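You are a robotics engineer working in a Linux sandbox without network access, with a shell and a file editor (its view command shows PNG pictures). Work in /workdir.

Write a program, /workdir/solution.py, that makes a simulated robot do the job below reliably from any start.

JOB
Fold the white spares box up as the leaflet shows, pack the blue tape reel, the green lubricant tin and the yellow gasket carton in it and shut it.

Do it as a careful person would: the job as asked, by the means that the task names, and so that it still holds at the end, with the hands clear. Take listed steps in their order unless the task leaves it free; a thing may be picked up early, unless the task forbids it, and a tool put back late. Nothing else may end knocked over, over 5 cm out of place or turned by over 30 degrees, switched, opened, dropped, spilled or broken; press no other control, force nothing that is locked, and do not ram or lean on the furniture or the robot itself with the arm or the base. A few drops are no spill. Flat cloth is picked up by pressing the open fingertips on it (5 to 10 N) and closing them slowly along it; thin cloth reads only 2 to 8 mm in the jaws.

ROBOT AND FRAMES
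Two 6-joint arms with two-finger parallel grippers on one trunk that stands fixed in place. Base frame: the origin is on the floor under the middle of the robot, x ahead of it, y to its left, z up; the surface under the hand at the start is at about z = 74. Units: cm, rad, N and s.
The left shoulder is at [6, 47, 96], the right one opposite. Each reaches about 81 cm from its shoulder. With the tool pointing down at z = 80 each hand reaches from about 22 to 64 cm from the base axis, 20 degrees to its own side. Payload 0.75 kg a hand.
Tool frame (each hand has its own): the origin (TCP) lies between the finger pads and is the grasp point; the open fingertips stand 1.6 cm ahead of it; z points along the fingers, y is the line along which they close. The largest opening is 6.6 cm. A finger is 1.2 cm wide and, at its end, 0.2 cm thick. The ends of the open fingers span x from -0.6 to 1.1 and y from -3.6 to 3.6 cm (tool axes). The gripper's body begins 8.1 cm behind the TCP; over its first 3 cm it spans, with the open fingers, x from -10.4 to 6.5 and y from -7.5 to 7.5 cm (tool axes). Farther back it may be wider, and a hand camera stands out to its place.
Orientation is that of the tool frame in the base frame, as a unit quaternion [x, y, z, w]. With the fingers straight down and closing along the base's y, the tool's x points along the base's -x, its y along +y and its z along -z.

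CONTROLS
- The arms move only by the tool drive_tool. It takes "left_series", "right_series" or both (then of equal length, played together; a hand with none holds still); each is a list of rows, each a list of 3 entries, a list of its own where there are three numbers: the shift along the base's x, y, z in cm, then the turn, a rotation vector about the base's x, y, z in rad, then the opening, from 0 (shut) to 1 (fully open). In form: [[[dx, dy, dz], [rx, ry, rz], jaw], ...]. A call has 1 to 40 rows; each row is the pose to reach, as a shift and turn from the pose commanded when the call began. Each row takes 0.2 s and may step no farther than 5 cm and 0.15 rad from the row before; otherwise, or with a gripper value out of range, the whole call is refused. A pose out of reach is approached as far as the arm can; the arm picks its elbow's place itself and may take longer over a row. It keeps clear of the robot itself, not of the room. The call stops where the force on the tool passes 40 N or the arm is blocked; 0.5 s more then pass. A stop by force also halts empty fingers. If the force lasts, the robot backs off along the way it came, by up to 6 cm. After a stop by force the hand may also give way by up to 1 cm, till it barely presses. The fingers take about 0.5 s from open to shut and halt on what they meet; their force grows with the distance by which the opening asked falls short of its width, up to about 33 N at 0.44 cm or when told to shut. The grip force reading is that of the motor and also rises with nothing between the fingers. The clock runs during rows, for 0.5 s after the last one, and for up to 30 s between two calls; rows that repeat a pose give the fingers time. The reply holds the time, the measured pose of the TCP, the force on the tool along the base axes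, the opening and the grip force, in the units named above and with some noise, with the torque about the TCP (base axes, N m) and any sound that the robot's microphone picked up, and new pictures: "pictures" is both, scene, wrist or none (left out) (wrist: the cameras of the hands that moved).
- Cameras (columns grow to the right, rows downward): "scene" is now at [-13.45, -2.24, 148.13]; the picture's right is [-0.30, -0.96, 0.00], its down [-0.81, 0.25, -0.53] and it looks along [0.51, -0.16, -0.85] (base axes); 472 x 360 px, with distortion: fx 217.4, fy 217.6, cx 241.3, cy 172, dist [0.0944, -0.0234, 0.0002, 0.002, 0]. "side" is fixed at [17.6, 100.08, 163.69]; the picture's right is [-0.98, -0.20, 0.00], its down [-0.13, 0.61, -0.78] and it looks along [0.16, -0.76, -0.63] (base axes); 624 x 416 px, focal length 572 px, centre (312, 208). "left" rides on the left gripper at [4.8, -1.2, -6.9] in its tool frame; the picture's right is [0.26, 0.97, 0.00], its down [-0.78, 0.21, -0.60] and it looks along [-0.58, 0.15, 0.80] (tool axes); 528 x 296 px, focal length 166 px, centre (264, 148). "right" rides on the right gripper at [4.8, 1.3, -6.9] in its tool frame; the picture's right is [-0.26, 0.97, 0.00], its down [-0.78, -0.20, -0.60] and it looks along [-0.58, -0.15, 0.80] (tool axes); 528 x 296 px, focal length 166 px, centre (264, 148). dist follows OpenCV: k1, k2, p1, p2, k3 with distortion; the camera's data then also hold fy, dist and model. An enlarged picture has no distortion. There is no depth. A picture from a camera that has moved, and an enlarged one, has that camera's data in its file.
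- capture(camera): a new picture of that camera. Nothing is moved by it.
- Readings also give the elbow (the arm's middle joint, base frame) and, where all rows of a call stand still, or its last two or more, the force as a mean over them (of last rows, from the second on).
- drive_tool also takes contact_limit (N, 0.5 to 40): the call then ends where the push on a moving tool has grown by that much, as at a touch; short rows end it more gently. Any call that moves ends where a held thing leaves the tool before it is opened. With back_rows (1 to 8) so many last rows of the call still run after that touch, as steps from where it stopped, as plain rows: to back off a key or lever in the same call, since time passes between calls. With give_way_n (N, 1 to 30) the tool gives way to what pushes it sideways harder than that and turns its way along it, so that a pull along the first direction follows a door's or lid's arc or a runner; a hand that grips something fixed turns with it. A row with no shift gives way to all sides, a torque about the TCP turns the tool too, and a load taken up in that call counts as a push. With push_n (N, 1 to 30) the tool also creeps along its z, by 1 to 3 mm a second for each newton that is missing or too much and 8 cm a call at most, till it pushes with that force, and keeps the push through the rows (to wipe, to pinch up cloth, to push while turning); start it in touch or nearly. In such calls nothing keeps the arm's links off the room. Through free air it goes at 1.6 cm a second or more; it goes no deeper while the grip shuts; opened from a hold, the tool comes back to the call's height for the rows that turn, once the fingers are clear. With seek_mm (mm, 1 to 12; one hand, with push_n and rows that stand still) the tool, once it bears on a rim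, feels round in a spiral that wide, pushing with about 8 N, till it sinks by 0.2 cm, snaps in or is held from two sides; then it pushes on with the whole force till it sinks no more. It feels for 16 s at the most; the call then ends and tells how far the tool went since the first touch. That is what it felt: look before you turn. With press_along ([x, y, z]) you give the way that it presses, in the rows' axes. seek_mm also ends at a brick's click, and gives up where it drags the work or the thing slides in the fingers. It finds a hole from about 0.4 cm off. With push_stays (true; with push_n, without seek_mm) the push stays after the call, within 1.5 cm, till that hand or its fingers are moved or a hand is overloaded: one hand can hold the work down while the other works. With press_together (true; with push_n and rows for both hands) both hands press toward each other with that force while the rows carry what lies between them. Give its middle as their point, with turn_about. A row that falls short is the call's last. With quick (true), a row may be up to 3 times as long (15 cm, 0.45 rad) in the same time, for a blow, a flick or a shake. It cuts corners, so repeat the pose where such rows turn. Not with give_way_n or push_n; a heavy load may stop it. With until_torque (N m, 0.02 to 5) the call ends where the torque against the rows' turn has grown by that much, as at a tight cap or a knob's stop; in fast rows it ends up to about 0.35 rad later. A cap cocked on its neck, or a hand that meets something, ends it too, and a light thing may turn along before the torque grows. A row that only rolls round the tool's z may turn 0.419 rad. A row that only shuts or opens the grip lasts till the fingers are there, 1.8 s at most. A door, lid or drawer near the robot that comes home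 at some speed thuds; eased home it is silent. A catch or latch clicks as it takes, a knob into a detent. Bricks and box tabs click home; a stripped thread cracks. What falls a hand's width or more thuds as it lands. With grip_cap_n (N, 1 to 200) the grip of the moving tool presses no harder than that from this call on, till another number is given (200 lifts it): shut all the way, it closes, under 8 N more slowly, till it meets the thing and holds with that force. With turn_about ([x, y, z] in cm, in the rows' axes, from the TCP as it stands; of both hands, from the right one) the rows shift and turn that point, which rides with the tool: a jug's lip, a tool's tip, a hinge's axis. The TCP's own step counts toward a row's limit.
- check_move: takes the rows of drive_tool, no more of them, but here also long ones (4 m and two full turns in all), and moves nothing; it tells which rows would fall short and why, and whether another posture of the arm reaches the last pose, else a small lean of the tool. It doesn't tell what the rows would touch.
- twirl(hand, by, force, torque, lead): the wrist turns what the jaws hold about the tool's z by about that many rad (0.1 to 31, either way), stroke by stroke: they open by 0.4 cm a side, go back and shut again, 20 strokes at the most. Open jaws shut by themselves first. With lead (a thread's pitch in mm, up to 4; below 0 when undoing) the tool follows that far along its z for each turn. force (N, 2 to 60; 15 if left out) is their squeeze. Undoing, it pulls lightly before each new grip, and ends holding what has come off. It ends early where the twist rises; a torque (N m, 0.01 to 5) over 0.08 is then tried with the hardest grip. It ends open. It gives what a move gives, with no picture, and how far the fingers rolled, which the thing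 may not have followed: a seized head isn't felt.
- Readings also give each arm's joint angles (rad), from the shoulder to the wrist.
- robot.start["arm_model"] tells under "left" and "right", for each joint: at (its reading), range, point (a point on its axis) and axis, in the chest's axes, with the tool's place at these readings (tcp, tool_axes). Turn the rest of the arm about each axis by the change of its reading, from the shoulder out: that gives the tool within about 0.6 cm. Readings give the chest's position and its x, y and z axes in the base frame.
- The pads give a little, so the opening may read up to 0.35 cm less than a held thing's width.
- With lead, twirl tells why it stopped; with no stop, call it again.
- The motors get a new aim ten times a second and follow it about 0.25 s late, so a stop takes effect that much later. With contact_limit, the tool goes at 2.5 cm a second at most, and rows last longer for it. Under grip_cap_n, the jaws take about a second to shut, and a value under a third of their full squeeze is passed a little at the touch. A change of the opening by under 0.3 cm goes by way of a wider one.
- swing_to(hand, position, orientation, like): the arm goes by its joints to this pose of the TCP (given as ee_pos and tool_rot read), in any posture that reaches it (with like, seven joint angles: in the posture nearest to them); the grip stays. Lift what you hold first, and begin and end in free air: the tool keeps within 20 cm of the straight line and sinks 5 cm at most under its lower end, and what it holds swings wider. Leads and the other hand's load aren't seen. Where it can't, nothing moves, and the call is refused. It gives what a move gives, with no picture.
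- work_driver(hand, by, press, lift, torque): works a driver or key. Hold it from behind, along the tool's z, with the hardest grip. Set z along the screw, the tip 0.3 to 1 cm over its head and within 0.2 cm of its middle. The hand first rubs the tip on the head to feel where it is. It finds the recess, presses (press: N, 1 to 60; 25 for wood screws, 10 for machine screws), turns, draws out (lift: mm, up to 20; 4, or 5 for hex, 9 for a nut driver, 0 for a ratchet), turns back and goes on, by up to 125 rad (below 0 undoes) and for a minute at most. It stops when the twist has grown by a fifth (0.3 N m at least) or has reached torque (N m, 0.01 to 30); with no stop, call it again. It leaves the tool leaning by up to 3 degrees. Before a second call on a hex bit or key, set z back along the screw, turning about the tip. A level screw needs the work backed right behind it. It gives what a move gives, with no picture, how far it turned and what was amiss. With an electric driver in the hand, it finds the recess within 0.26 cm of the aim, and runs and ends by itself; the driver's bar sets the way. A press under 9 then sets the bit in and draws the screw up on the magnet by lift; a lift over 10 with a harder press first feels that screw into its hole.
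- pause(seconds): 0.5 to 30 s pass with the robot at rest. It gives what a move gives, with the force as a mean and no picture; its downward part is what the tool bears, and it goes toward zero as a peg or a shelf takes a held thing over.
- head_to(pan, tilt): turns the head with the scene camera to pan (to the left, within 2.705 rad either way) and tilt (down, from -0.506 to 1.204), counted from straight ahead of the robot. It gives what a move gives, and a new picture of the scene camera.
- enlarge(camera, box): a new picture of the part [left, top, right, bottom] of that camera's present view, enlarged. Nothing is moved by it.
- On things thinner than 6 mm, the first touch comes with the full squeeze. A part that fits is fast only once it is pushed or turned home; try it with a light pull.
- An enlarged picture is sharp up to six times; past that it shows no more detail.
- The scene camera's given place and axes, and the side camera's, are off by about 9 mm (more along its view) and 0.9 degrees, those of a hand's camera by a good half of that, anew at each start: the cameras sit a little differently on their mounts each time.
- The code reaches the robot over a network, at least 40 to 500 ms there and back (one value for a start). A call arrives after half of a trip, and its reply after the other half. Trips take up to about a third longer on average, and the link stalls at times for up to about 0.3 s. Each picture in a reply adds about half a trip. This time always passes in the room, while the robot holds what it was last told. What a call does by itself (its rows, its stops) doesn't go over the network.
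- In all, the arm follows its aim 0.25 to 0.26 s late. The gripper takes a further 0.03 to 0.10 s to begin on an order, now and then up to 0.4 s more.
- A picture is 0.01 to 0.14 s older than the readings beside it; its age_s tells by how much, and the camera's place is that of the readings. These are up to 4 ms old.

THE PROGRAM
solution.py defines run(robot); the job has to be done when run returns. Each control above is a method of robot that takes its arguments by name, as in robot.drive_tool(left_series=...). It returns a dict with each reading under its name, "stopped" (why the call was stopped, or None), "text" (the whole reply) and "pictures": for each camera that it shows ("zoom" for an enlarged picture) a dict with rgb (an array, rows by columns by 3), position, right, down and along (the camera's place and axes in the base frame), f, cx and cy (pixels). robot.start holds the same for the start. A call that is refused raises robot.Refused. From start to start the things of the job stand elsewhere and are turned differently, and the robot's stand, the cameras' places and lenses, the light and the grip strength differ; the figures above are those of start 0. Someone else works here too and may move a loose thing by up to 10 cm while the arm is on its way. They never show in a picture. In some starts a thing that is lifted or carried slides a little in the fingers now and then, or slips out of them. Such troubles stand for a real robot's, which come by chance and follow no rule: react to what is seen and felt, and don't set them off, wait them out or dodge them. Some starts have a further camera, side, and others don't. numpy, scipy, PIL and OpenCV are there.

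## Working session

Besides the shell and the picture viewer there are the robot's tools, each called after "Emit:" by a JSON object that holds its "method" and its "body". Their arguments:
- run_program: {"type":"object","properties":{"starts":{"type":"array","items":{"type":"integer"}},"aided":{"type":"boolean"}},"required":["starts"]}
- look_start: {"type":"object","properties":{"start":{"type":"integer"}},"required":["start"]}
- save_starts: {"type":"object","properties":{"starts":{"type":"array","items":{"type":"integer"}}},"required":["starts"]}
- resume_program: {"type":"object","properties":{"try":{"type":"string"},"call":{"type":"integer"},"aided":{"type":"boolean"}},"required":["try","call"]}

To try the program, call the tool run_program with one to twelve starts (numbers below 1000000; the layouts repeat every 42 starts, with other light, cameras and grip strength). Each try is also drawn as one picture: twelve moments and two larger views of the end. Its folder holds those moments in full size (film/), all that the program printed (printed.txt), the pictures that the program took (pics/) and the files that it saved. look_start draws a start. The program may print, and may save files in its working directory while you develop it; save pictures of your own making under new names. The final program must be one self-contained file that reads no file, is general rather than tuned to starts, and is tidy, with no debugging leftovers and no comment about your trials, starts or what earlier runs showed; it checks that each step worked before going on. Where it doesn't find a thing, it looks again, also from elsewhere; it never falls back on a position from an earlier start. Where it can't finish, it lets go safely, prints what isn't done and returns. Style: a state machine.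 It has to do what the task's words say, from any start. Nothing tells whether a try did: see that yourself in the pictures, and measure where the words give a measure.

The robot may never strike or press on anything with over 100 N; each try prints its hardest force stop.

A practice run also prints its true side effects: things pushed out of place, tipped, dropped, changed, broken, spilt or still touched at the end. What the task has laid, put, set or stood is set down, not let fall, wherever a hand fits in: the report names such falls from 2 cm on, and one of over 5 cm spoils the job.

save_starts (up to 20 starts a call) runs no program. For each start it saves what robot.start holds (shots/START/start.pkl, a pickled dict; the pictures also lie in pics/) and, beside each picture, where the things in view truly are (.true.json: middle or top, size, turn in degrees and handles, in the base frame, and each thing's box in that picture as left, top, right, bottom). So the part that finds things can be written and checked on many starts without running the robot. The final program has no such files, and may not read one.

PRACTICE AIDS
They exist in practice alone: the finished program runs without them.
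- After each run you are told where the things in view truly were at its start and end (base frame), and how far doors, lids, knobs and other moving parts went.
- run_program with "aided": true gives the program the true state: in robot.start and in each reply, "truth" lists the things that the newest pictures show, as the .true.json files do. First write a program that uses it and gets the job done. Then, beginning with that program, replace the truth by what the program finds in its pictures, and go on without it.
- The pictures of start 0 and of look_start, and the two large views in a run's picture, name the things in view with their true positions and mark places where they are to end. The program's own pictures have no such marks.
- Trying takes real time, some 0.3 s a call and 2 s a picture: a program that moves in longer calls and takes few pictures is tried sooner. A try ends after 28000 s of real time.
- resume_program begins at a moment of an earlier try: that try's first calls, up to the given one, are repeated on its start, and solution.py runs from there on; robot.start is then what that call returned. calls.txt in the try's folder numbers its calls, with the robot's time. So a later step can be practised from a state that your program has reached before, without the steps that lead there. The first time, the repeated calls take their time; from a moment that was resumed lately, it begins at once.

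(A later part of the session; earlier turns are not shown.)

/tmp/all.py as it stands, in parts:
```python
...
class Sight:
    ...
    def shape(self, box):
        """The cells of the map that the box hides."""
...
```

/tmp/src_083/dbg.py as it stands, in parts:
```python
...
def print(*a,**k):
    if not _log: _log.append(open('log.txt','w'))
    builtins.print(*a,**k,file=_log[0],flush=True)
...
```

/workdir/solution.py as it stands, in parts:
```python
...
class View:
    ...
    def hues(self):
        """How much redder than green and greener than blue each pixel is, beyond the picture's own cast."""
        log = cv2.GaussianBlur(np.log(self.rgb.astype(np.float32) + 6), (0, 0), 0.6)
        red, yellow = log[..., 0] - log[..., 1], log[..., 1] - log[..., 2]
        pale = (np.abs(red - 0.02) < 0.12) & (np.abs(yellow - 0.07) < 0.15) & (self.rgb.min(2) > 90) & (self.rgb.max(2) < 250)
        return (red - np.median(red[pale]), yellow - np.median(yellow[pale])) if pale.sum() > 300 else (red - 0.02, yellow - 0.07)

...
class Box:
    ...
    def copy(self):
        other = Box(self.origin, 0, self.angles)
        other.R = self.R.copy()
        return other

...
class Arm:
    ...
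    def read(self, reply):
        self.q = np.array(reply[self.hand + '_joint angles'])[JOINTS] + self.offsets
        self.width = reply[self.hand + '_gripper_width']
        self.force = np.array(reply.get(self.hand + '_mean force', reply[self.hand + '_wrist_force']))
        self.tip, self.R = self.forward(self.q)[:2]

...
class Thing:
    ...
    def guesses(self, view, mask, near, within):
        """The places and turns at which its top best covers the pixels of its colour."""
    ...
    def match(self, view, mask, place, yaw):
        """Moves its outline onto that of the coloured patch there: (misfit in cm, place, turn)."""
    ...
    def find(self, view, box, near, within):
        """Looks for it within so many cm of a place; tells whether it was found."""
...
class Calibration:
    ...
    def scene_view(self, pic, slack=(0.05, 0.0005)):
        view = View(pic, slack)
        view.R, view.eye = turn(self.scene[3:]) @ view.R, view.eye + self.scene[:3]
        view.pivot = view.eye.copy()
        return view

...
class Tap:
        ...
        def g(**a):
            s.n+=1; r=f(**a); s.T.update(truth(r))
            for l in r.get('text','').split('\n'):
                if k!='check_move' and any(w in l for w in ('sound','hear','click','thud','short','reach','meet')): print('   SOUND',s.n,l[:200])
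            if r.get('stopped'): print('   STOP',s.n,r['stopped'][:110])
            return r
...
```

View /tmp/a.png

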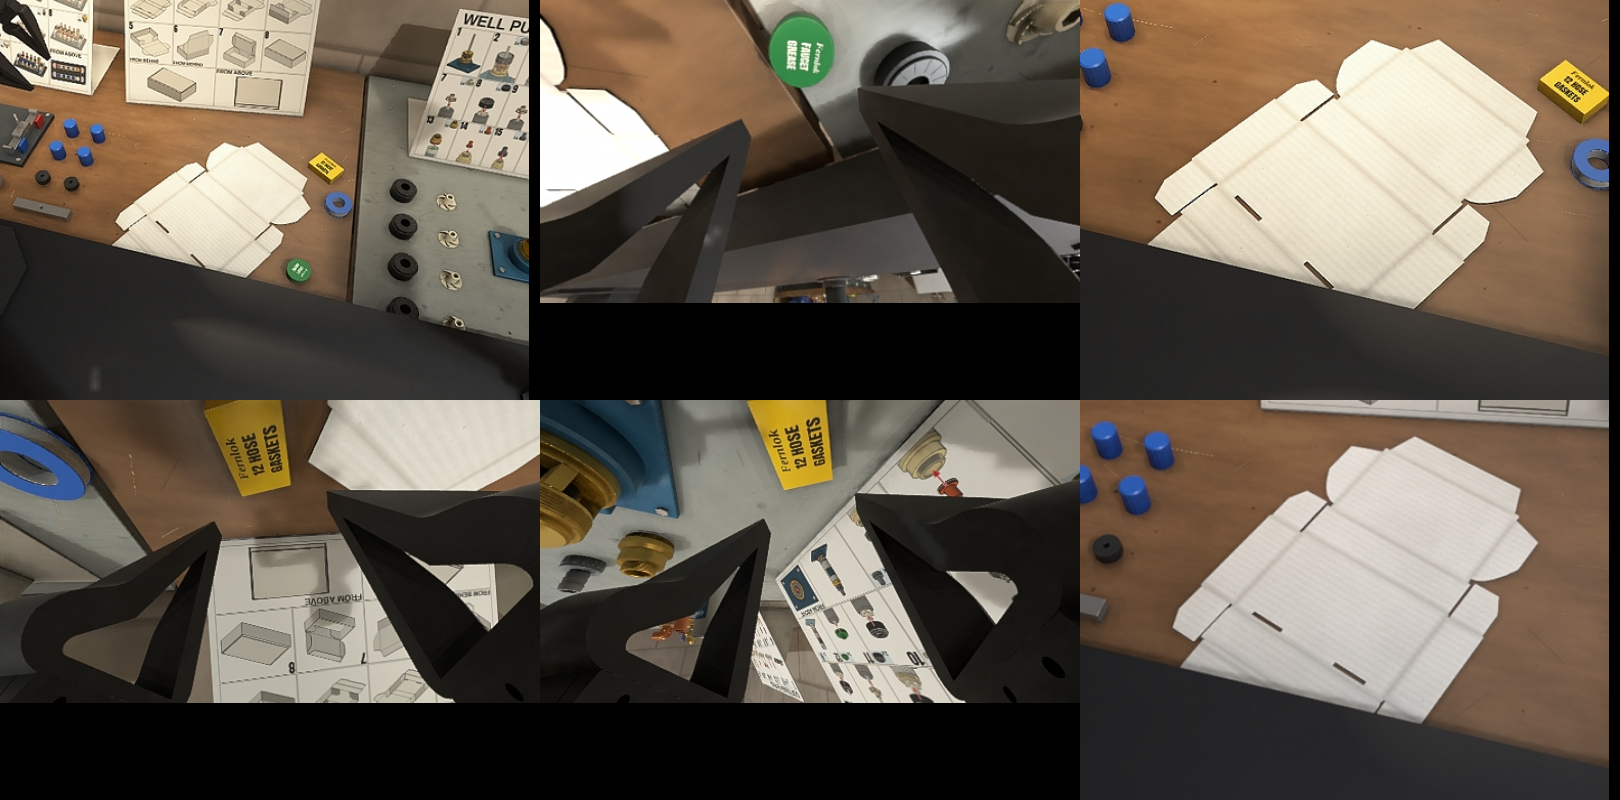

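```bash
cd /workdir; python3 - <<'E'
import cv2,numpy as np
fs=['runs/091_start13/pics/'+f for f in ('036_zoom.png','136_zoom.png','138_right.png','145_right.png','142_left.png','149_left.png')]
o=np.zeros((2*400,3*540,3),np.uint8)
for i,f in enumerate(fs):
    m=cv2.imread(f); print(m.shape); s=min(540/m.shape[1],400/m.shape[0]); m=cv2.resize(m,None,fx=s,fy=s,interpolation=cv2.INTER_AREA)
    o[i//3*400:i//3*400+m.shape[0],i%3*540:i%3*540+m.shape[1]]=m
cv2.imwrite('/tmp/a.png',o)
E
sed -n 1,60p src/find.py; cat src/head.py
```

```text
(357, 472, 3)
(357, 472, 3)
(296, 528, 3)
(296, 528, 3)
(296, 528, 3)
(296, 528, 3)


# ---------------------------------------------------------------- finding things on the table
MAP_X, MAP_Y, MAP_STEP = (5.0, 80.0), (-45.0, 65.0), 0.25
STAND_EDGE, STAND_TOP = 19.5, 85.5


def map_points(height):
    x, y = np.meshgrid(np.arange(*MAP_X, MAP_STEP), np.arange(*MAP_Y, MAP_STEP), indexing='ij')
    return np.dstack([x, y, np.full_like(x, height)])


def map_cells(points):
    return (np.asarray(points)[..., :2] - [MAP_X[0], MAP_Y[0]]) / MAP_STEP


def disc(diameter):
    return cv2.getStructuringElement(cv2.MORPH_ELLIPSE, (int(diameter / MAP_STEP) | 1,) * 2)


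def morph(mask, how, diameter):
    return cv2.morphologyEx(mask.astype(np.uint8), how, disc(diameter)) > 0


def distances(mask):
    return cv2.distanceTransform((~mask).astype(np.uint8), cv2.DIST_L2, 5) * MAP_STEP


def find_blank(view):
    """The flat blank, as the turn and place at which its outline best parts white from table brown."""
    px = view.project(map_points(TABLE + CARD))
    light, brown = view.sample(view.light, px), view.sample(view.brown, px)
    seen = view.inside(px)
    white_level = np.percentile(light[seen], 95)
    white = (light > white_level - 0.45) & seen
    table = (brown > np.median(brown[white]) + 0.25) & ~white & seen
    half = int(30 / MAP_STEP)
    white, table = (np.pad(m.astype(np.float32), half) for m in (white, table))
    best = (-np.inf,)
    for yaw in np.radians(np.arange(-180, 180, 4)):
        shape = np.zeros((2 * half + 1,) * 2, np.uint8)
        for _, _, _, outline in PANELS.values():
            corners = np.array(outline) @ turn([0, 0, yaw])[:2, :2].T / MAP_STEP + half
            cv2.fillPoly(shape, [np.round(corners[:, ::-1]).astype(np.int32)], 1)
        ring = (cv2.dilate(shape, np.ones((13, 13), np.uint8)) - shape).astype(np.float32)
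        shape = shape.astype(np.float32)
        score = (cv2.matchTemplate(white, 0.3 * shape - ring, cv2.TM_CCORR)
                 + cv2.matchTemplate(table, ring - 1.5 * shape, cv2.TM_CCORR))
        i, j = np.unravel_index(np.argmax(score), score.shape)
        if score[i, j] > best[0]:
            best = (score[i, j], MAP_X[0] + i * MAP_STEP, MAP_Y[0] + j * MAP_STEP, yaw)
    return Box([best[1], best[2], TABLE], best[3]), best[0] * MAP_STEP ** 2


class Thing:
    """One of the things to pack: a flat block with rounded corners, told by its colour. Its place is under its middle."""

    def __init__(self, name, size, rounding, colour, slot):
        self.name, self.size, self.rounding, self.colour, self.slot = name, np.array(size), rounding, colour, np.array(slot)
        self.round, self.radius = rounding > 1, np.mean(size[:2]) / 2 + (rounding < 1)
"""Folds the white spares box, packs three things in it and shuts it. Units: cm, degrees for creases, else rad."""
import re
from collections import Counter
from contextlib import suppress
from copy import copy
from functools import cache, partial
from itertools import product

import cv2
import numpy as np
from scipy.spatial import cKDTree
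from scipy.spatial.transform import Rotation as Rot

TABLE = 74.0
HANDS = ('left', 'right')
TIP = np.array([0.3, 0.0, 1.6])      # the middle of the fingertips, from the TCP in tool axes
OPENING = 6.6
U, V, UP = np.eye(3)


class Failed(Exception):
    """A step that could not be done."""


class NoWay(Failed):
    """A step for which no way was found."""


def turn(rotvec):
    return cv2.Rodrigues(np.array(rotvec, float))[0]


def rotvec(R):
    return Rot.from_matrix(R).as_rotvec()


def unit(v):
    v = np.array(v, float)
    return v / np.linalg.norm(v)


def axes(z, x):
    """The tool's axes with the fingers along z and the hand camera's side toward x."""
    z = unit(z)
    x = unit(np.array(x, float) - z * np.dot(x, z))
    return np.c_[x, np.cross(z, x), z]


def lean(degrees, toward):
    """The direction that leans so far from straight down toward a level direction."""
    t = np.radians(degrees)
    return np.r_[unit(toward[:2]) * np.sin(t), -np.cos(t)]
```

View /tmp/a.png

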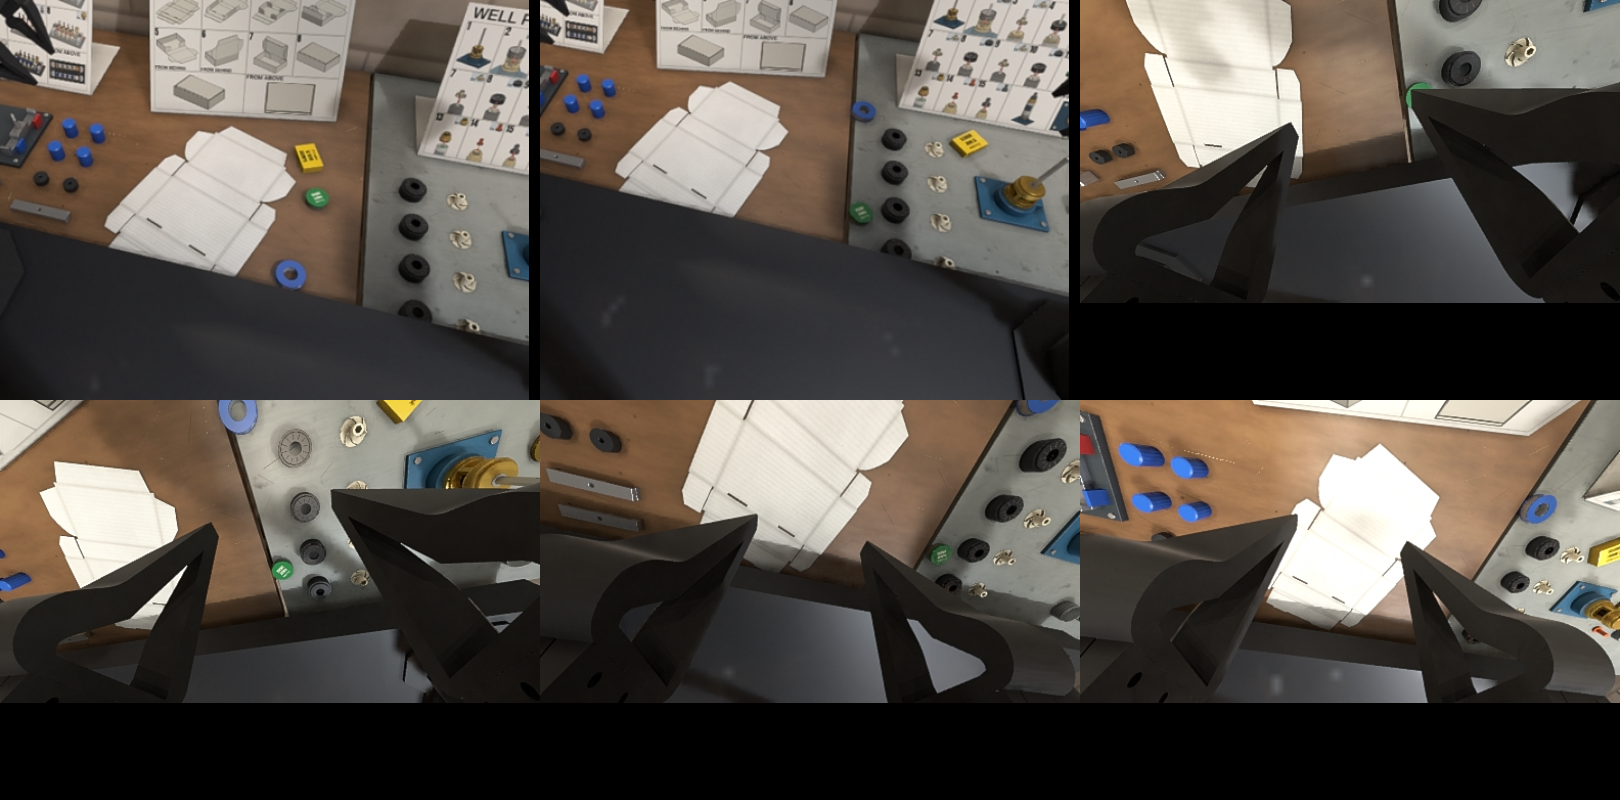

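```bash
cd /workdir; cat src/dbg.py | sed -n 1,120p; cat /tmp/cm.py; sed -n '/^class View/,/^class Box/p' src/vision.py | head -90
```

```text
import pickle, os, sys, time, builtins, traceback
np.set_printoptions(precision=2,suppress=True,linewidth=200)
RESUME=None; QUIET=True; STOP=None; VISION=False; WRIST=True; SHOW=False
_log=[]
def print(*a,**k):
    if not _log: _log.append(open('log.txt','w'))
    builtins.print(*a,**k,file=_log[0],flush=True)
def save(o,n): pickle.dump(o,open(n+'.pkl','wb'))
def truth(r):
    t=r.get('truth') or []
    return {x['name']:x for x in (t['things'] if isinstance(t,dict) else t)}
SHORT={'back wall':'back','left back ear':'earBL','right back ear':'earBR','left front ear':'earFL','right front ear':'earFR','left side':'sideL','right side':'sideR','lid':'lid','left lid wing':'wingL','right lid wing':'wingR','front wall':'front','wall top':'top','inner wall':'inner','lid flap':'flap'}
def hinges(T): return {SHORT[n[17:]]:t for n,t in T.items() if 'now' in t and 'spares' in n}
def true_box(T,angles,z):
    t=T['white spares box']; A=dict(angles); H=hinges(T); A.update({k:h['now'] for k,h in H.items()})
    ax=[np.arctan2(x['axis'][1],x['axis'][0])-np.arctan2(*PANELS[k][2][::-1]) for k,x in H.items() if k in('back','front','lid','flap')+(('sideL','sideR') if t['tilt']<10 else ())]
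    yaw=np.angle(np.mean(np.exp(1j*np.array(ax)))) if ax else np.radians(t['yaw'])
    A['tilt']=A['back'] if t['tilt']>12 else 0
    b=Box([0,0,z],yaw,A); b.origin[:2]=(t['centre']-b.R@folded(A,'base',0,0))[:2]
    return b
class Dev(Job):
    watch=(); off=None
    def calibrate(s):
        s.cams={k:{a:(b if a!='rgb' else b[...,:0]) for a,b in v.items()} for k,v in s.robot.start['pictures'].items()}; s.shown={}; s.now={}
        Job.calibrate(s)
        T=s.robot.T
        if T: s.off=(s.box.origin-true_box(T,{},0).origin)*[1,1,0]
        print('box',s.off,s.box.origin,np.degrees(s.box.yaw).round(1),'side' in s.cams)
    def log(s,a,m=''):
        print(m,a.hand[0],*([s.tip(a,-1),s.tip(a,1)] if a.width>0.7 else [s.tip(a)]),'goal',s.box.local(a.forward(a.goal)[0]),'F',(s.box.R.T@a.force).round(0),'w',a.width,'ff',s.rig.reply[a.hand+'_finger_force'])
    def check(s,t):
        x=s.robot.T.get(t.name)
        print('   thing',t.name,t.place,t.misfits,*([] if x is None or t.place is None else ['err',(t.place-x['centre']-s.off)[:2],0 if t.round else round((np.degrees(t.yaw)-x['yaw']+90)%180-90),'local',s.box.local(t.place)]))
    def see(s,at=(0,0,2),rad=16,cam='side'):
        v=View({**s.cams[cam],'rgb':np.zeros(s.cams[cam]['rgb'].shape[:2]+(3,),np.uint8)}) if cam=='side' else s.views['scene']
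        P=s.box.world(at); q=v.project(P); w=v.f[0]*rad/((P-v.eye)@v.R[:,2]); H,W=v.rgb.shape[:2]; h=w*H/W
        x=np.clip(q[0],w,W-w); y=np.clip(q[1],h,H-h)
        r=s.robot.enlarge(camera=cam,box=[int(x-w),int(y-h),int(x+w),int(y+h)]); s.tell(truth(r)); return r
    def tell(s,T):
        b=T.get('white spares box'); now={k:h['now'] for k,h in hinges(T).items()}; s.now.update(now)
        if T: print('   see',s.robot.n,b and (b['centre'],b['yaw'],b['tilt']),' '.join(f'{k} {now[k]:.0f}' for k in HINGES if k in now and (k in s.unsure or abs(now[k]-s.shown.get(k,0))>2.5)))
        s.shown.update({k:v for k,v in now.items() if abs(v-s.shown.get(k,0))>2.5})
    def peek(s,at=(0,0,2),rad=17):
        if not QUIET: s.see(at,rad,'side' if 'side' in s.cams else 'scene')
    @property
    def unsure(s): return [h for h in HINGES if any(h in o for o in s.outcomes)]
    def sights(s,points,margin,arms):
        out=Job.sights(s,points,margin,arms); s.shots.append([{**{k:v for k,v in vars(x.view).items() if k in('R','eye','f','c','slack','pivot')},'png':cv2.imencode('.png',x.view.rgb)[1]} for x in out]); return out
    def look(s):
        before=(s.box.copy(),list(s.outcomes)); s.robot.T={}; s.shots=[]; unsure=s.unsure
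        if unsure and s.off is not None:
            for k in unsure:
                if k not in hinges(s.robot.T):
                    P=s.box.world(folded(s.box.angles,k,*np.mean(PANELS[k][3],0))); s.enlarge(P+[[3,3,3],[-3,-3,-3],[3,-3,3],[-3,3,3]],4)
        s.park(); n=s.robot.n; t0=time.process_time(); lost=False
        try: Job.look(s)
        except Failed:
            if VISION is True: raise
            lost=True
        T=s.robot.T; s.outcomes=before[1]; s.tell(T); s.outcomes=[]; s.stale=False
        tb=true_box(T,{**s.box.angles,**{k:h['now'] for k,h in hinges(T).items()}},s.box.origin[2]) if 'white spares box' in T else None
        if tb: tb.origin+=s.off
        pack=lambda b:b and (b.origin,b.yaw,b.angles)
        save(dict(n=n,before=pack(before[0]),outcomes=before[1],fixed=s.fixed,true=pack(tb),got=pack(s.box),listed=list(hinges(T)),shots=s.shots,T=T),f'look{n:04d}')
        if tb:
            e=s.box.spot-tb.spot; e[2]=(e[2]+180)%360-180; bad={k:round(s.box.angles[k]-tb.angles[k]) for k in hinges(T) if abs(s.box.angles[k]-tb.angles[k])>3}
            gross=lost or np.abs(e/[1.0,1.0,12,12]).max()>1 or max([abs(v) for k,v in bad.items() if k not in('top','inner','flap')],default=0)>16
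            print('   VISION','GROSS' if gross else 'err',e.round(1),bad,f'{time.process_time()-t0:.0f}s')
            if (gross and VISION=='rescue') or not VISION: s.box=tb
        else: print('   got',s.box.spot.round(1),{k:round(s.box.angles[k]) for k in unsure})
    def turn(s,state):
        print(f'== {state} call {s.robot.n} t {s.rig.reply["time"]:.0f} real {time.time()-s.robot.t0:.0f} spot',s.box and s.box.spot.round(1))
        if s.clutter is not None and not os.path.exists('base.pkl'): save((s.clutter,s.zone,s.views['scene']),'base')
        if s.cal: s.cal.shots=[]
        keep=s.robot,s.clutter,getattr(s,'zone',None),s.views,s.rig.reply,s.scene; s.shots=[]
        s.robot=s.rig.robot=s.clutter=s.zone=s.views=s.scene=None; s.rig.reply={k:v for k,v in keep[4].items() if k!='pictures'}
        col=[t.colour for t in s.things]
        for t in s.things: t.colour=None
        save((s,state),f'ck{keep[0].n:04d}')
        for t,c in zip(s.things,col): t.colour=c
        s.robot,s.clutter,s.zone,s.views,s.rig.reply,s.scene=keep; s.rig.robot=s.robot
        if STOP and STOP(s,state): s.finish(state,{}); raise Halt()
    def finish(s,state,turns):
        builtins.print(state,'real',round(time.time()-s.robot.t0),' '.join(f'{k}{v}' for k,v in turns.items()))
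class Halt(Exception): pass
class Tap:
    def __init__(s,robot,n=0): s.r=robot; s.n=n; s.start=robot.start; s.Refused=robot.Refused; s.T=truth(robot.start); s.t0=time.time()
    def __getattr__(s,k):
        f=getattr(s.r,k)
        def g(**a):
            s.n+=1; r=f(**a); s.T.update(truth(r))
            for l in r.get('text','').split('\n'):
                if k!='check_move' and any(w in l for w in ('sound','hear','click','thud','short','reach','meet')): print('   SOUND',s.n,l[:200])
            if r.get('stopped'): print('   STOP',s.n,r['stopped'][:110])
            return r
        return g
def register():
    import types
    m=sys.modules['sol']=types.ModuleType('sol')
    for k,v in list(globals().items()):
        if isinstance(v,type) and v.__module__ in (__name__,'sol'): v.__module__='sol'; setattr(m,k,v)
def begin(robot):
    register()
    if RESUME is None: return Dev(Tap(robot)),'survey'
    def ck(r): return pickle.load(open(f'/workdir/runs/{r[0]}/ck{r[1]:04d}.pkl','rb'))
    R=min(RESUME,key=lambda r:abs(ck(r)[0].rig.reply['time']-robot.start['time'])); n=R[1]; print('resume',R)
    b,state=ck(R); b.clutter,b.zone,scene=pickle.load(open(f'/workdir/runs/{R[0]}/base.pkl','rb')); b.views={'scene':scene}
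    for t,f in zip(b.things,things()): t.colour=f.colour
    b.robot=b.rig.robot=Tap(robot,n); b.rig.take(robot.start); b.stale=True
    for a in (b.left,b.right): b.rig.anchor(a)
    for t,f in zip(b.things,things()): t.slot=f.slot
    return b,state if len(R)==2 else R[2]
_run=run
def run(robot):
    try: _run(robot)
    except Halt: pass
    except Exception:
        print(traceback.format_exc()); builtins.print('CRASH',traceback.format_exc()[-300:])
import sys; sys.path.insert(0,'/workdir/tools')
import pickle, numpy as np, cv2, importlib.util, types, re
src=open('/workdir/solution.py').read(); g={'__name__':'sol'}; exec(src,g); g['register']()
ims=[]
for d in sys.argv[1:]:
    cl,zone,view=pickle.load(open(f'/workdir/runs/{d}/base.pkl','rb'))
    P=g['map_points'](74.0); px=view.project(P).astype(np.float32)
    im=cv2.remap(view.rgb,px[...,0],px[...,1],cv2.INTER_LINEAR).copy()
    im=(im*1.3).clip(0,255).astype(np.uint8)
    im[(cl.low>0)&(cl.low<0.4)]=(255,255,0); im[(cl.tall>0)&(cl.tall<0.4)]=(255,0,0)
    z=zone.query(P[...,:2])[0]; im[(z>2.6)&(z<2.9)]=(0,255,255)
    for m in re.finditer(r'-> \[ *([-\d.]+) +([-\d.]+)',open(f'/workdir/runs/{d}/log.txt').read().split('== sides')[0]):
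        c=g['map_cells']([float(m[1]),float(m[2])]); cv2.circle(im,(int(c[1]),int(c[0])),10,(255,0,255),1)
    ims.append(np.ascontiguousarray(im[::-1,::-1][:250])); print(d,cl.wood_edge)
while len(ims)%3: ims.append(ims[0]*0)
cv2.imwrite('/tmp/m.png',np.vstack([np.hstack(ims[i:i+3]) for i in range(0,len(ims),3)])[...,::-1])
class View:
    """A picture with its camera. A fit may move the camera about `pivot`, as far as `slack` (cm, rad) allows."""

    def __init__(self, pic, slack=(1e-3, 1e-5), pivot=None):
        self.rgb = np.asarray(pic['rgb'])
        self.R = Rot.from_matrix(np.c_[pic['right'], pic['down'], pic['along']]).as_matrix()
        self.eye = np.array(pic['position'], float)
        self.f = np.array([pic['f'], pic.get('fy', pic['f'])])
        self.c = np.array([pic['cx'], pic['cy']]) - 0.5
        self.dist = pic.get('dist')
        self.slack, self.wood_edge = slack, -np.inf
        self.pivot = self.eye.copy() if pivot is None else np.array(pivot, float)
        self.twist = np.zeros(6)
        log = np.log(self.rgb.astype(np.float32) + 6)
        self.light = cv2.GaussianBlur((log[..., 1] + log[..., 2]) / 2, (0, 0), 0.7)
        self.brown = cv2.GaussianBlur(log[..., 0] - log[..., 2], (0, 0), 1.0)
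        self.white = np.percentile(self.light[::2, ::2], 97)
        self.tint = np.median(self.brown[self.light > self.white - 0.35])
        robot = (self.light < self.white - np.where(self.brown < self.tint + 0.2, 1.0, 1.9)).astype(np.uint8)
        robot = cv2.morphologyEx(robot, cv2.MORPH_OPEN, np.ones((7, 7), np.uint8))
        self.hidden = cv2.dilate(robot, np.ones((5, 5), np.uint8)).astype(np.float32)

    def hues(self):
        """How much redder than green and greener than blue each pixel is, beyond the picture's own cast."""
        log = cv2.GaussianBlur(np.log(self.rgb.astype(np.float32) + 6), (0, 0), 0.6)
        red, yellow = log[..., 0] - log[..., 1], log[..., 1] - log[..., 2]
        pale = (np.abs(red - 0.02) < 0.12) & (np.abs(yellow - 0.07) < 0.15) & (self.rgb.min(2) > 90) & (self.rgb.max(2) < 250)
        return (red - np.median(red[pale]), yellow - np.median(yellow[pale])) if pale.sum() > 300 else (red - 0.02, yellow - 0.07)

    def pose(self):
        R = turn(self.twist[3:])
        return R @ self.R, self.pivot + self.twist[:3] + R @ (self.eye - self.pivot)

    def project(self, points):
        R, eye = self.pose()
        d = (np.asarray(points, float) - eye) @ R
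        z = np.maximum(d[..., 2], 1e-3)
        x, y = d[..., 0] / z, d[..., 1] / z
        if self.dist is not None:
            k1, k2, p1, p2, k3 = self.dist
            r = np.minimum(x * x + y * y, 3.0)
            g = 1 + r * (k1 + r * (k2 + r * k3))
            x, y = x * g + 2 * p1 * x * y + p2 * (r + 2 * x * x), y * g + p1 * (r + 2 * y * y) + 2 * p2 * x * y
        return np.stack([x, y], -1) * self.f + self.c

    def on_table(self, points):
        """Where the table is behind these points."""
        eye = self.pose()[1]
        return eye + (points - eye) * ((TABLE - eye[2]) / (points[..., 2:] - eye[2]))

    def over_wood(self, points):
        return self.on_table(points)[..., 1] > self.wood_edge

    def sample(self, image, px):
        if px.size == 0:
            return np.zeros(px.shape[:-1])
        px = px.astype(np.float32)
        return cv2.remap(image, px[..., 0], px[..., 1], cv2.INTER_LINEAR, borderMode=cv2.BORDER_REPLICATE)

    def inside(self, px, margin=2):
        h, w = self.rgb.shape[:2]
        return (px[..., 0] > margin) & (px[..., 0] < w - 1 - margin) & (px[..., 1] > margin) & (px[..., 1] < h - 1 - margin)


class Box:
```

```bash
cd /workdir; cat > /tmp/t1.py <<'E'
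import pickle, numpy as np, cv2, json
src=open('/workdir/solution.py').read(); g={'__name__':'sol'}; exec(src,g); g['register']()
b,state=pickle.load(open('runs/091_start13/ck0119.pkl','rb'))
def pic(f):
    j=json.load(open(f+'.json')); j['rgb']=cv2.imread(f+'.png')[...,::-1].copy(); return j
p=pic('runs/091_start13/pics/136_zoom'); print({k:v for k,v in p.items() if k!='rgb'})
if 'f' not in p: p['f']=p.get('focal')
v=b.cal.scene_view(p); t=g['things']()[2]
print(t.find(v,b.box,np.array([42,-8,74.]),36),t.misfits,t.place)
r,y=v.hues(); mask=cv2.morphologyEx(t.colour(r,y).astype(np.uint8), cv2.MORPH_OPEN, np.ones((2, 2), np.uint8), anchor=(0, 0))
for pl,yaw in t.guesses(v,mask,np.array([42,-8,74.]),36): print(pl,yaw,t.match(v,mask,pl+[0,0,74],yaw))
im=p['rgb'].copy(); im2=im.copy(); im2[mask>0]=(255,0,255)
cv2.imwrite('/tmp/a.png',cv2.resize(np.hstack([im[100:220,350:472],im2[100:220,350:472]]),None,fx=5,fy=5,interpolation=cv2.INTER_NEAREST)[...,::-1])
E
python3 /tmp/t1.py
```

```text
{'position': [-12.94, 1.98, 148.59], 'right': [0.2473, -0.9689, 0.0], 'down': [-0.7879, -0.2011, -0.5821], 'along': [0.564, 0.144, -0.8131], 'f': 361.3, 'cx': 148.8, 'cy': 124.0, 'age_s': 0.021}
False [0.36, 0.37, 0.4] None
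[ 50.5 -39.    0. ] 2.356194490192345 (np.float64(0.35922670990114713), array([ 50.7, -39.1,  74. ]), np.float64(2.283026376864874))
[ 52.5  -41.25   0.  ] 2.356194490192345 (np.float64(0.3658212397137606), array([ 51.98, -40.15,  74.  ]), np.float64(2.311936916676659))
[ 48.5  -36.75   0.  ] 2.356194490192345 (np.float64(0.3985980627014492), array([ 49.15, -37.9 ,  74.  ]), np.float64(2.319174830634578))
```

View /tmp/a.png

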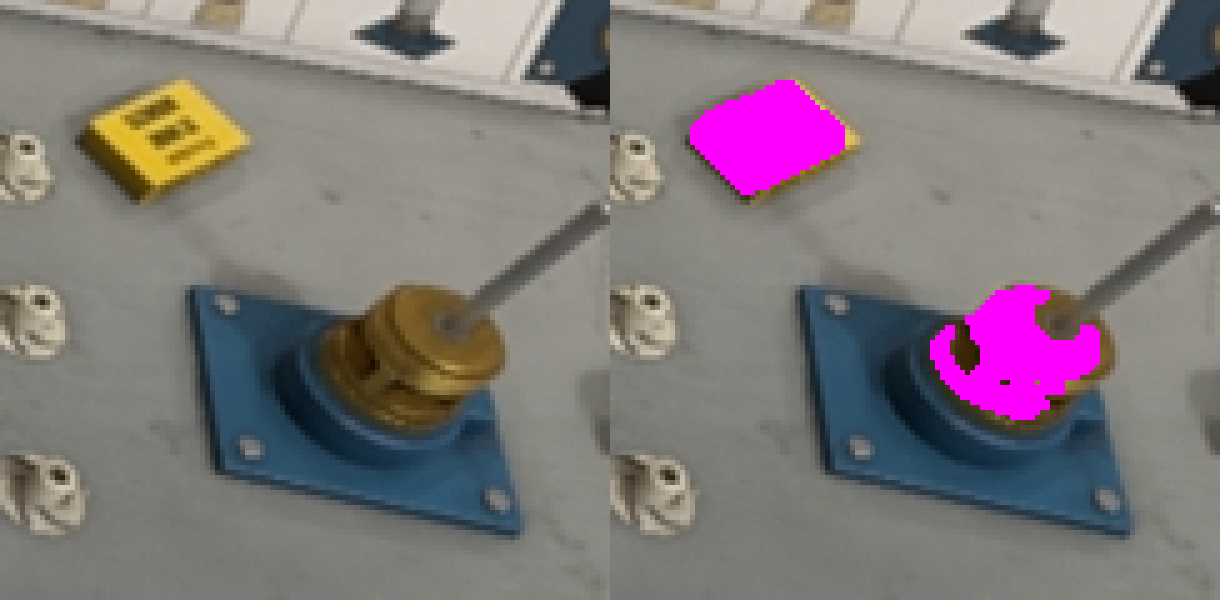

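```bash
cd /workdir; sed -n '/^class Rig/,$p' src/arm.py; grep -n "wood_edge" src/*.py
```

```text
class Rig:
    """Both arms. Moves are given as true joint angles."""

    def __init__(self, robot):
        self.robot = robot
        self.arms = {hand: Arm(robot.start, hand) for hand in HANDS}
        self.reply, self.clicks = robot.start, 0

    def take(self, reply):
        self.reply = reply
        self.clicks += sum(line.count('click') for line in reply.get('text', '').splitlines() if line.startswith('heard'))
        for arm in self.arms.values():
            arm.read(reply)
        return reply

    def play(self, series, **options):
        """Plays {arm: [(joint angles to command, jaw), ...]}; returns why it was stopped, or None."""
        count = max(len(rows) for rows in series.values())
        series = {arm: (rows + rows[-1:] * count)[:count] for arm, rows in series.items()}
        for _ in range(count // 40 + 6):
            for arm, rows in series.items():
                tip0, R0 = arm.forward(arm.sent)[:2]
                out = []
                for q, jaw in rows[:40]:
                    tip, R = arm.forward(q)[:2]
                    shift = tip - tip0 - (R - R0) @ TIP
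                    out.append([shift.tolist(), rotvec(R @ R0.T).tolist(), float(np.clip(jaw, 0, 1))])
                options[arm.hand + '_series'] = out
                arm.sent, arm.jaw = q.copy(), jaw
            stopped = self.take(self.robot.drive_tool(**options))['stopped']
            slipped = re.search(r'row (\d+).*left the tool', stopped or '')
            if stopped and not slipped:
                break
            for arm, rows in series.items():
                series[arm] = rows[max(int(slipped[1]), 1) - 1 if slipped else 40:]
                if slipped or 'approached as far' in self.reply['text']:
                    arm.sent = arm.command(arm.q, arm.width, pushing=not slipped)
                    series[arm][:0] = [(q, jaw) for first, jaw in series[arm][:1] for q in np.linspace(arm.sent, first, 5)[1:-1]]
            if not any(series.values()):
                return None
        for arm in self.arms.values():
            if arm in series or 'force' in stopped:
                arm.restart()
        return stopped

    def rows(self, arm, path, widths, pushes, step, hold=0):
        """Rows (joint angles to command, jaw) through true postures, none much longer than `step`."""
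        def split(q0, q1, size):
            (p0, R0), (p1, R1) = arm.forward(q0)[:2], arm.forward(q1)[:2]
            n = int(np.ceil(max(np.linalg.norm(p1 - p0) / size, np.linalg.norm(rotvec(R1 @ R0.T)) / min(0.11, 0.06 * size),
                                np.abs(q1 - q0).max() / min(0.1, 0.06 * size), 1)))
            return [q0 + (q1 - q0) * i / n for i in range(1, n + 1)]

        rows = [(arm.sent, arm.jaw)]
        for waypoint, width, arm.push in zip(path, np.broadcast_to(widths, len(path)), np.broadcast_to(pushes, (len(path), 3))):
            commands, was = [rows[-1][0]], rows[-1][1] * OPENING
            for q in split(arm.goal, waypoint, step):
                arm.advance(q)
                commands += split(commands[-1], arm.command(q, width or arm.width), step + 0.5)
            stages = max(1, int(abs(width - was) / 0.5))      # the jaw is quicker than the arm, so it follows in stages
            shares = np.floor(np.linspace(0, stages, len(commands))[1:]) / stages
            rows += [(c, (was + share * (width - was)) / OPENING) for c, share in zip(commands[1:], shares)]
        return rows[1:] + rows[-1:] * hold

    def line(self, arm, poses, seed=None):
        """True joint angles along straight lines through these (tip, R); R may be None to keep it."""
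        q = arm.goal if seed is None else seed
        out = []
        for tip, R in poses:
            p0, R0 = arm.forward(q)[:2]
            R = R0 if R is None else R
            spin = rotvec(R @ R0.T)
            n = int(np.ceil(max(np.linalg.norm(tip - p0) / 2.0, np.linalg.norm(spin) / 0.1, 1)))
            for i in range(1, n + 1):
                goal = (p0 + (tip - p0) * i / n, turn(spin * i / n) @ R0, q)
                q = arm.solve(*goal)
                q = arm.strain(*goal) if q is None else q
                if q is None:
                    raise Failed(f'the {arm.hand} hand cannot reach {np.round(tip, 1)}')
                out.append(q)
        return out

    def follow(self, arm, path, step=1.0, width=None, push=None, hold=0, **options):
        """Goes through true joint angles; the opening to ask and the push are one for all or one for each."""
        rows = self.rows(arm, path, arm.jaw * OPENING if width is None else width, arm.push if push is None else push, step, hold)
        return self.play({arm: rows}, **options)

    def move(self, arm, *poses, **options):
        return self.follow(arm, self.line(arm, poses), **options)

    def shift(self, arm, by, **options):
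        return self.move(arm, (arm.forward(arm.goal)[0] + by, None), **options)

    def anchor(self, arm):
        """Takes the measured posture for the goal of the command that stands."""
        arm.goal = arm.q.copy()
        arm.sent = arm.command(arm.q, arm.width)

    def settle(self, arm, within=0.12, tries=3):
        """Leads the command on till the fingertips are at their goal."""
        goal = arm.goal
        tip, R = arm.forward(goal)[:2]
        for _ in range(tries):
            if max(np.linalg.norm(tip - arm.tip), 8 * np.linalg.norm(rotvec(R @ arm.R.T))) < within:
                return True
            self.anchor(arm)
            self.follow(arm, [goal])
        return False

    def grip(self, arm, width, hold=1, **options):
        return self.follow(arm, [arm.goal], width=width, hold=hold, **options)

    def bear(self, arm, force, finger=0, **options):
        """Lets the fingertips, or the one on this side, push with this force where they are."""
        arm.trail = np.clip(arm.trail + arm.torques(arm.goal, force - arm.push, np.zeros(3)) / STIFFNESS / FRICTION, -1, 1)
        arm.push, arm.pushing = np.array(force, float), finger
        return self.follow(arm, [arm.goal], **options)
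src/find.py:154:        self.wood_edge = MAP_Y[0] + MAP_STEP * np.argmax(np.cumsum(np.where(grey_bench, 1, -1) * near.any(0)))
src/track.py:14:        self.view, view.wood_edge = view, clutter.wood_edge
src/track.py:23:        card = np.where(points[..., 1] > view.wood_edge + 1, grey, np.minimum(grey, np.clip((light + 0.3) / 0.1, -0.1, 1)))
src/vision.py:115:        self.slack, self.wood_edge = slack, -np.inf
src/vision.py:156:        return self.on_table(points)[..., 1] > self.wood_edge
```

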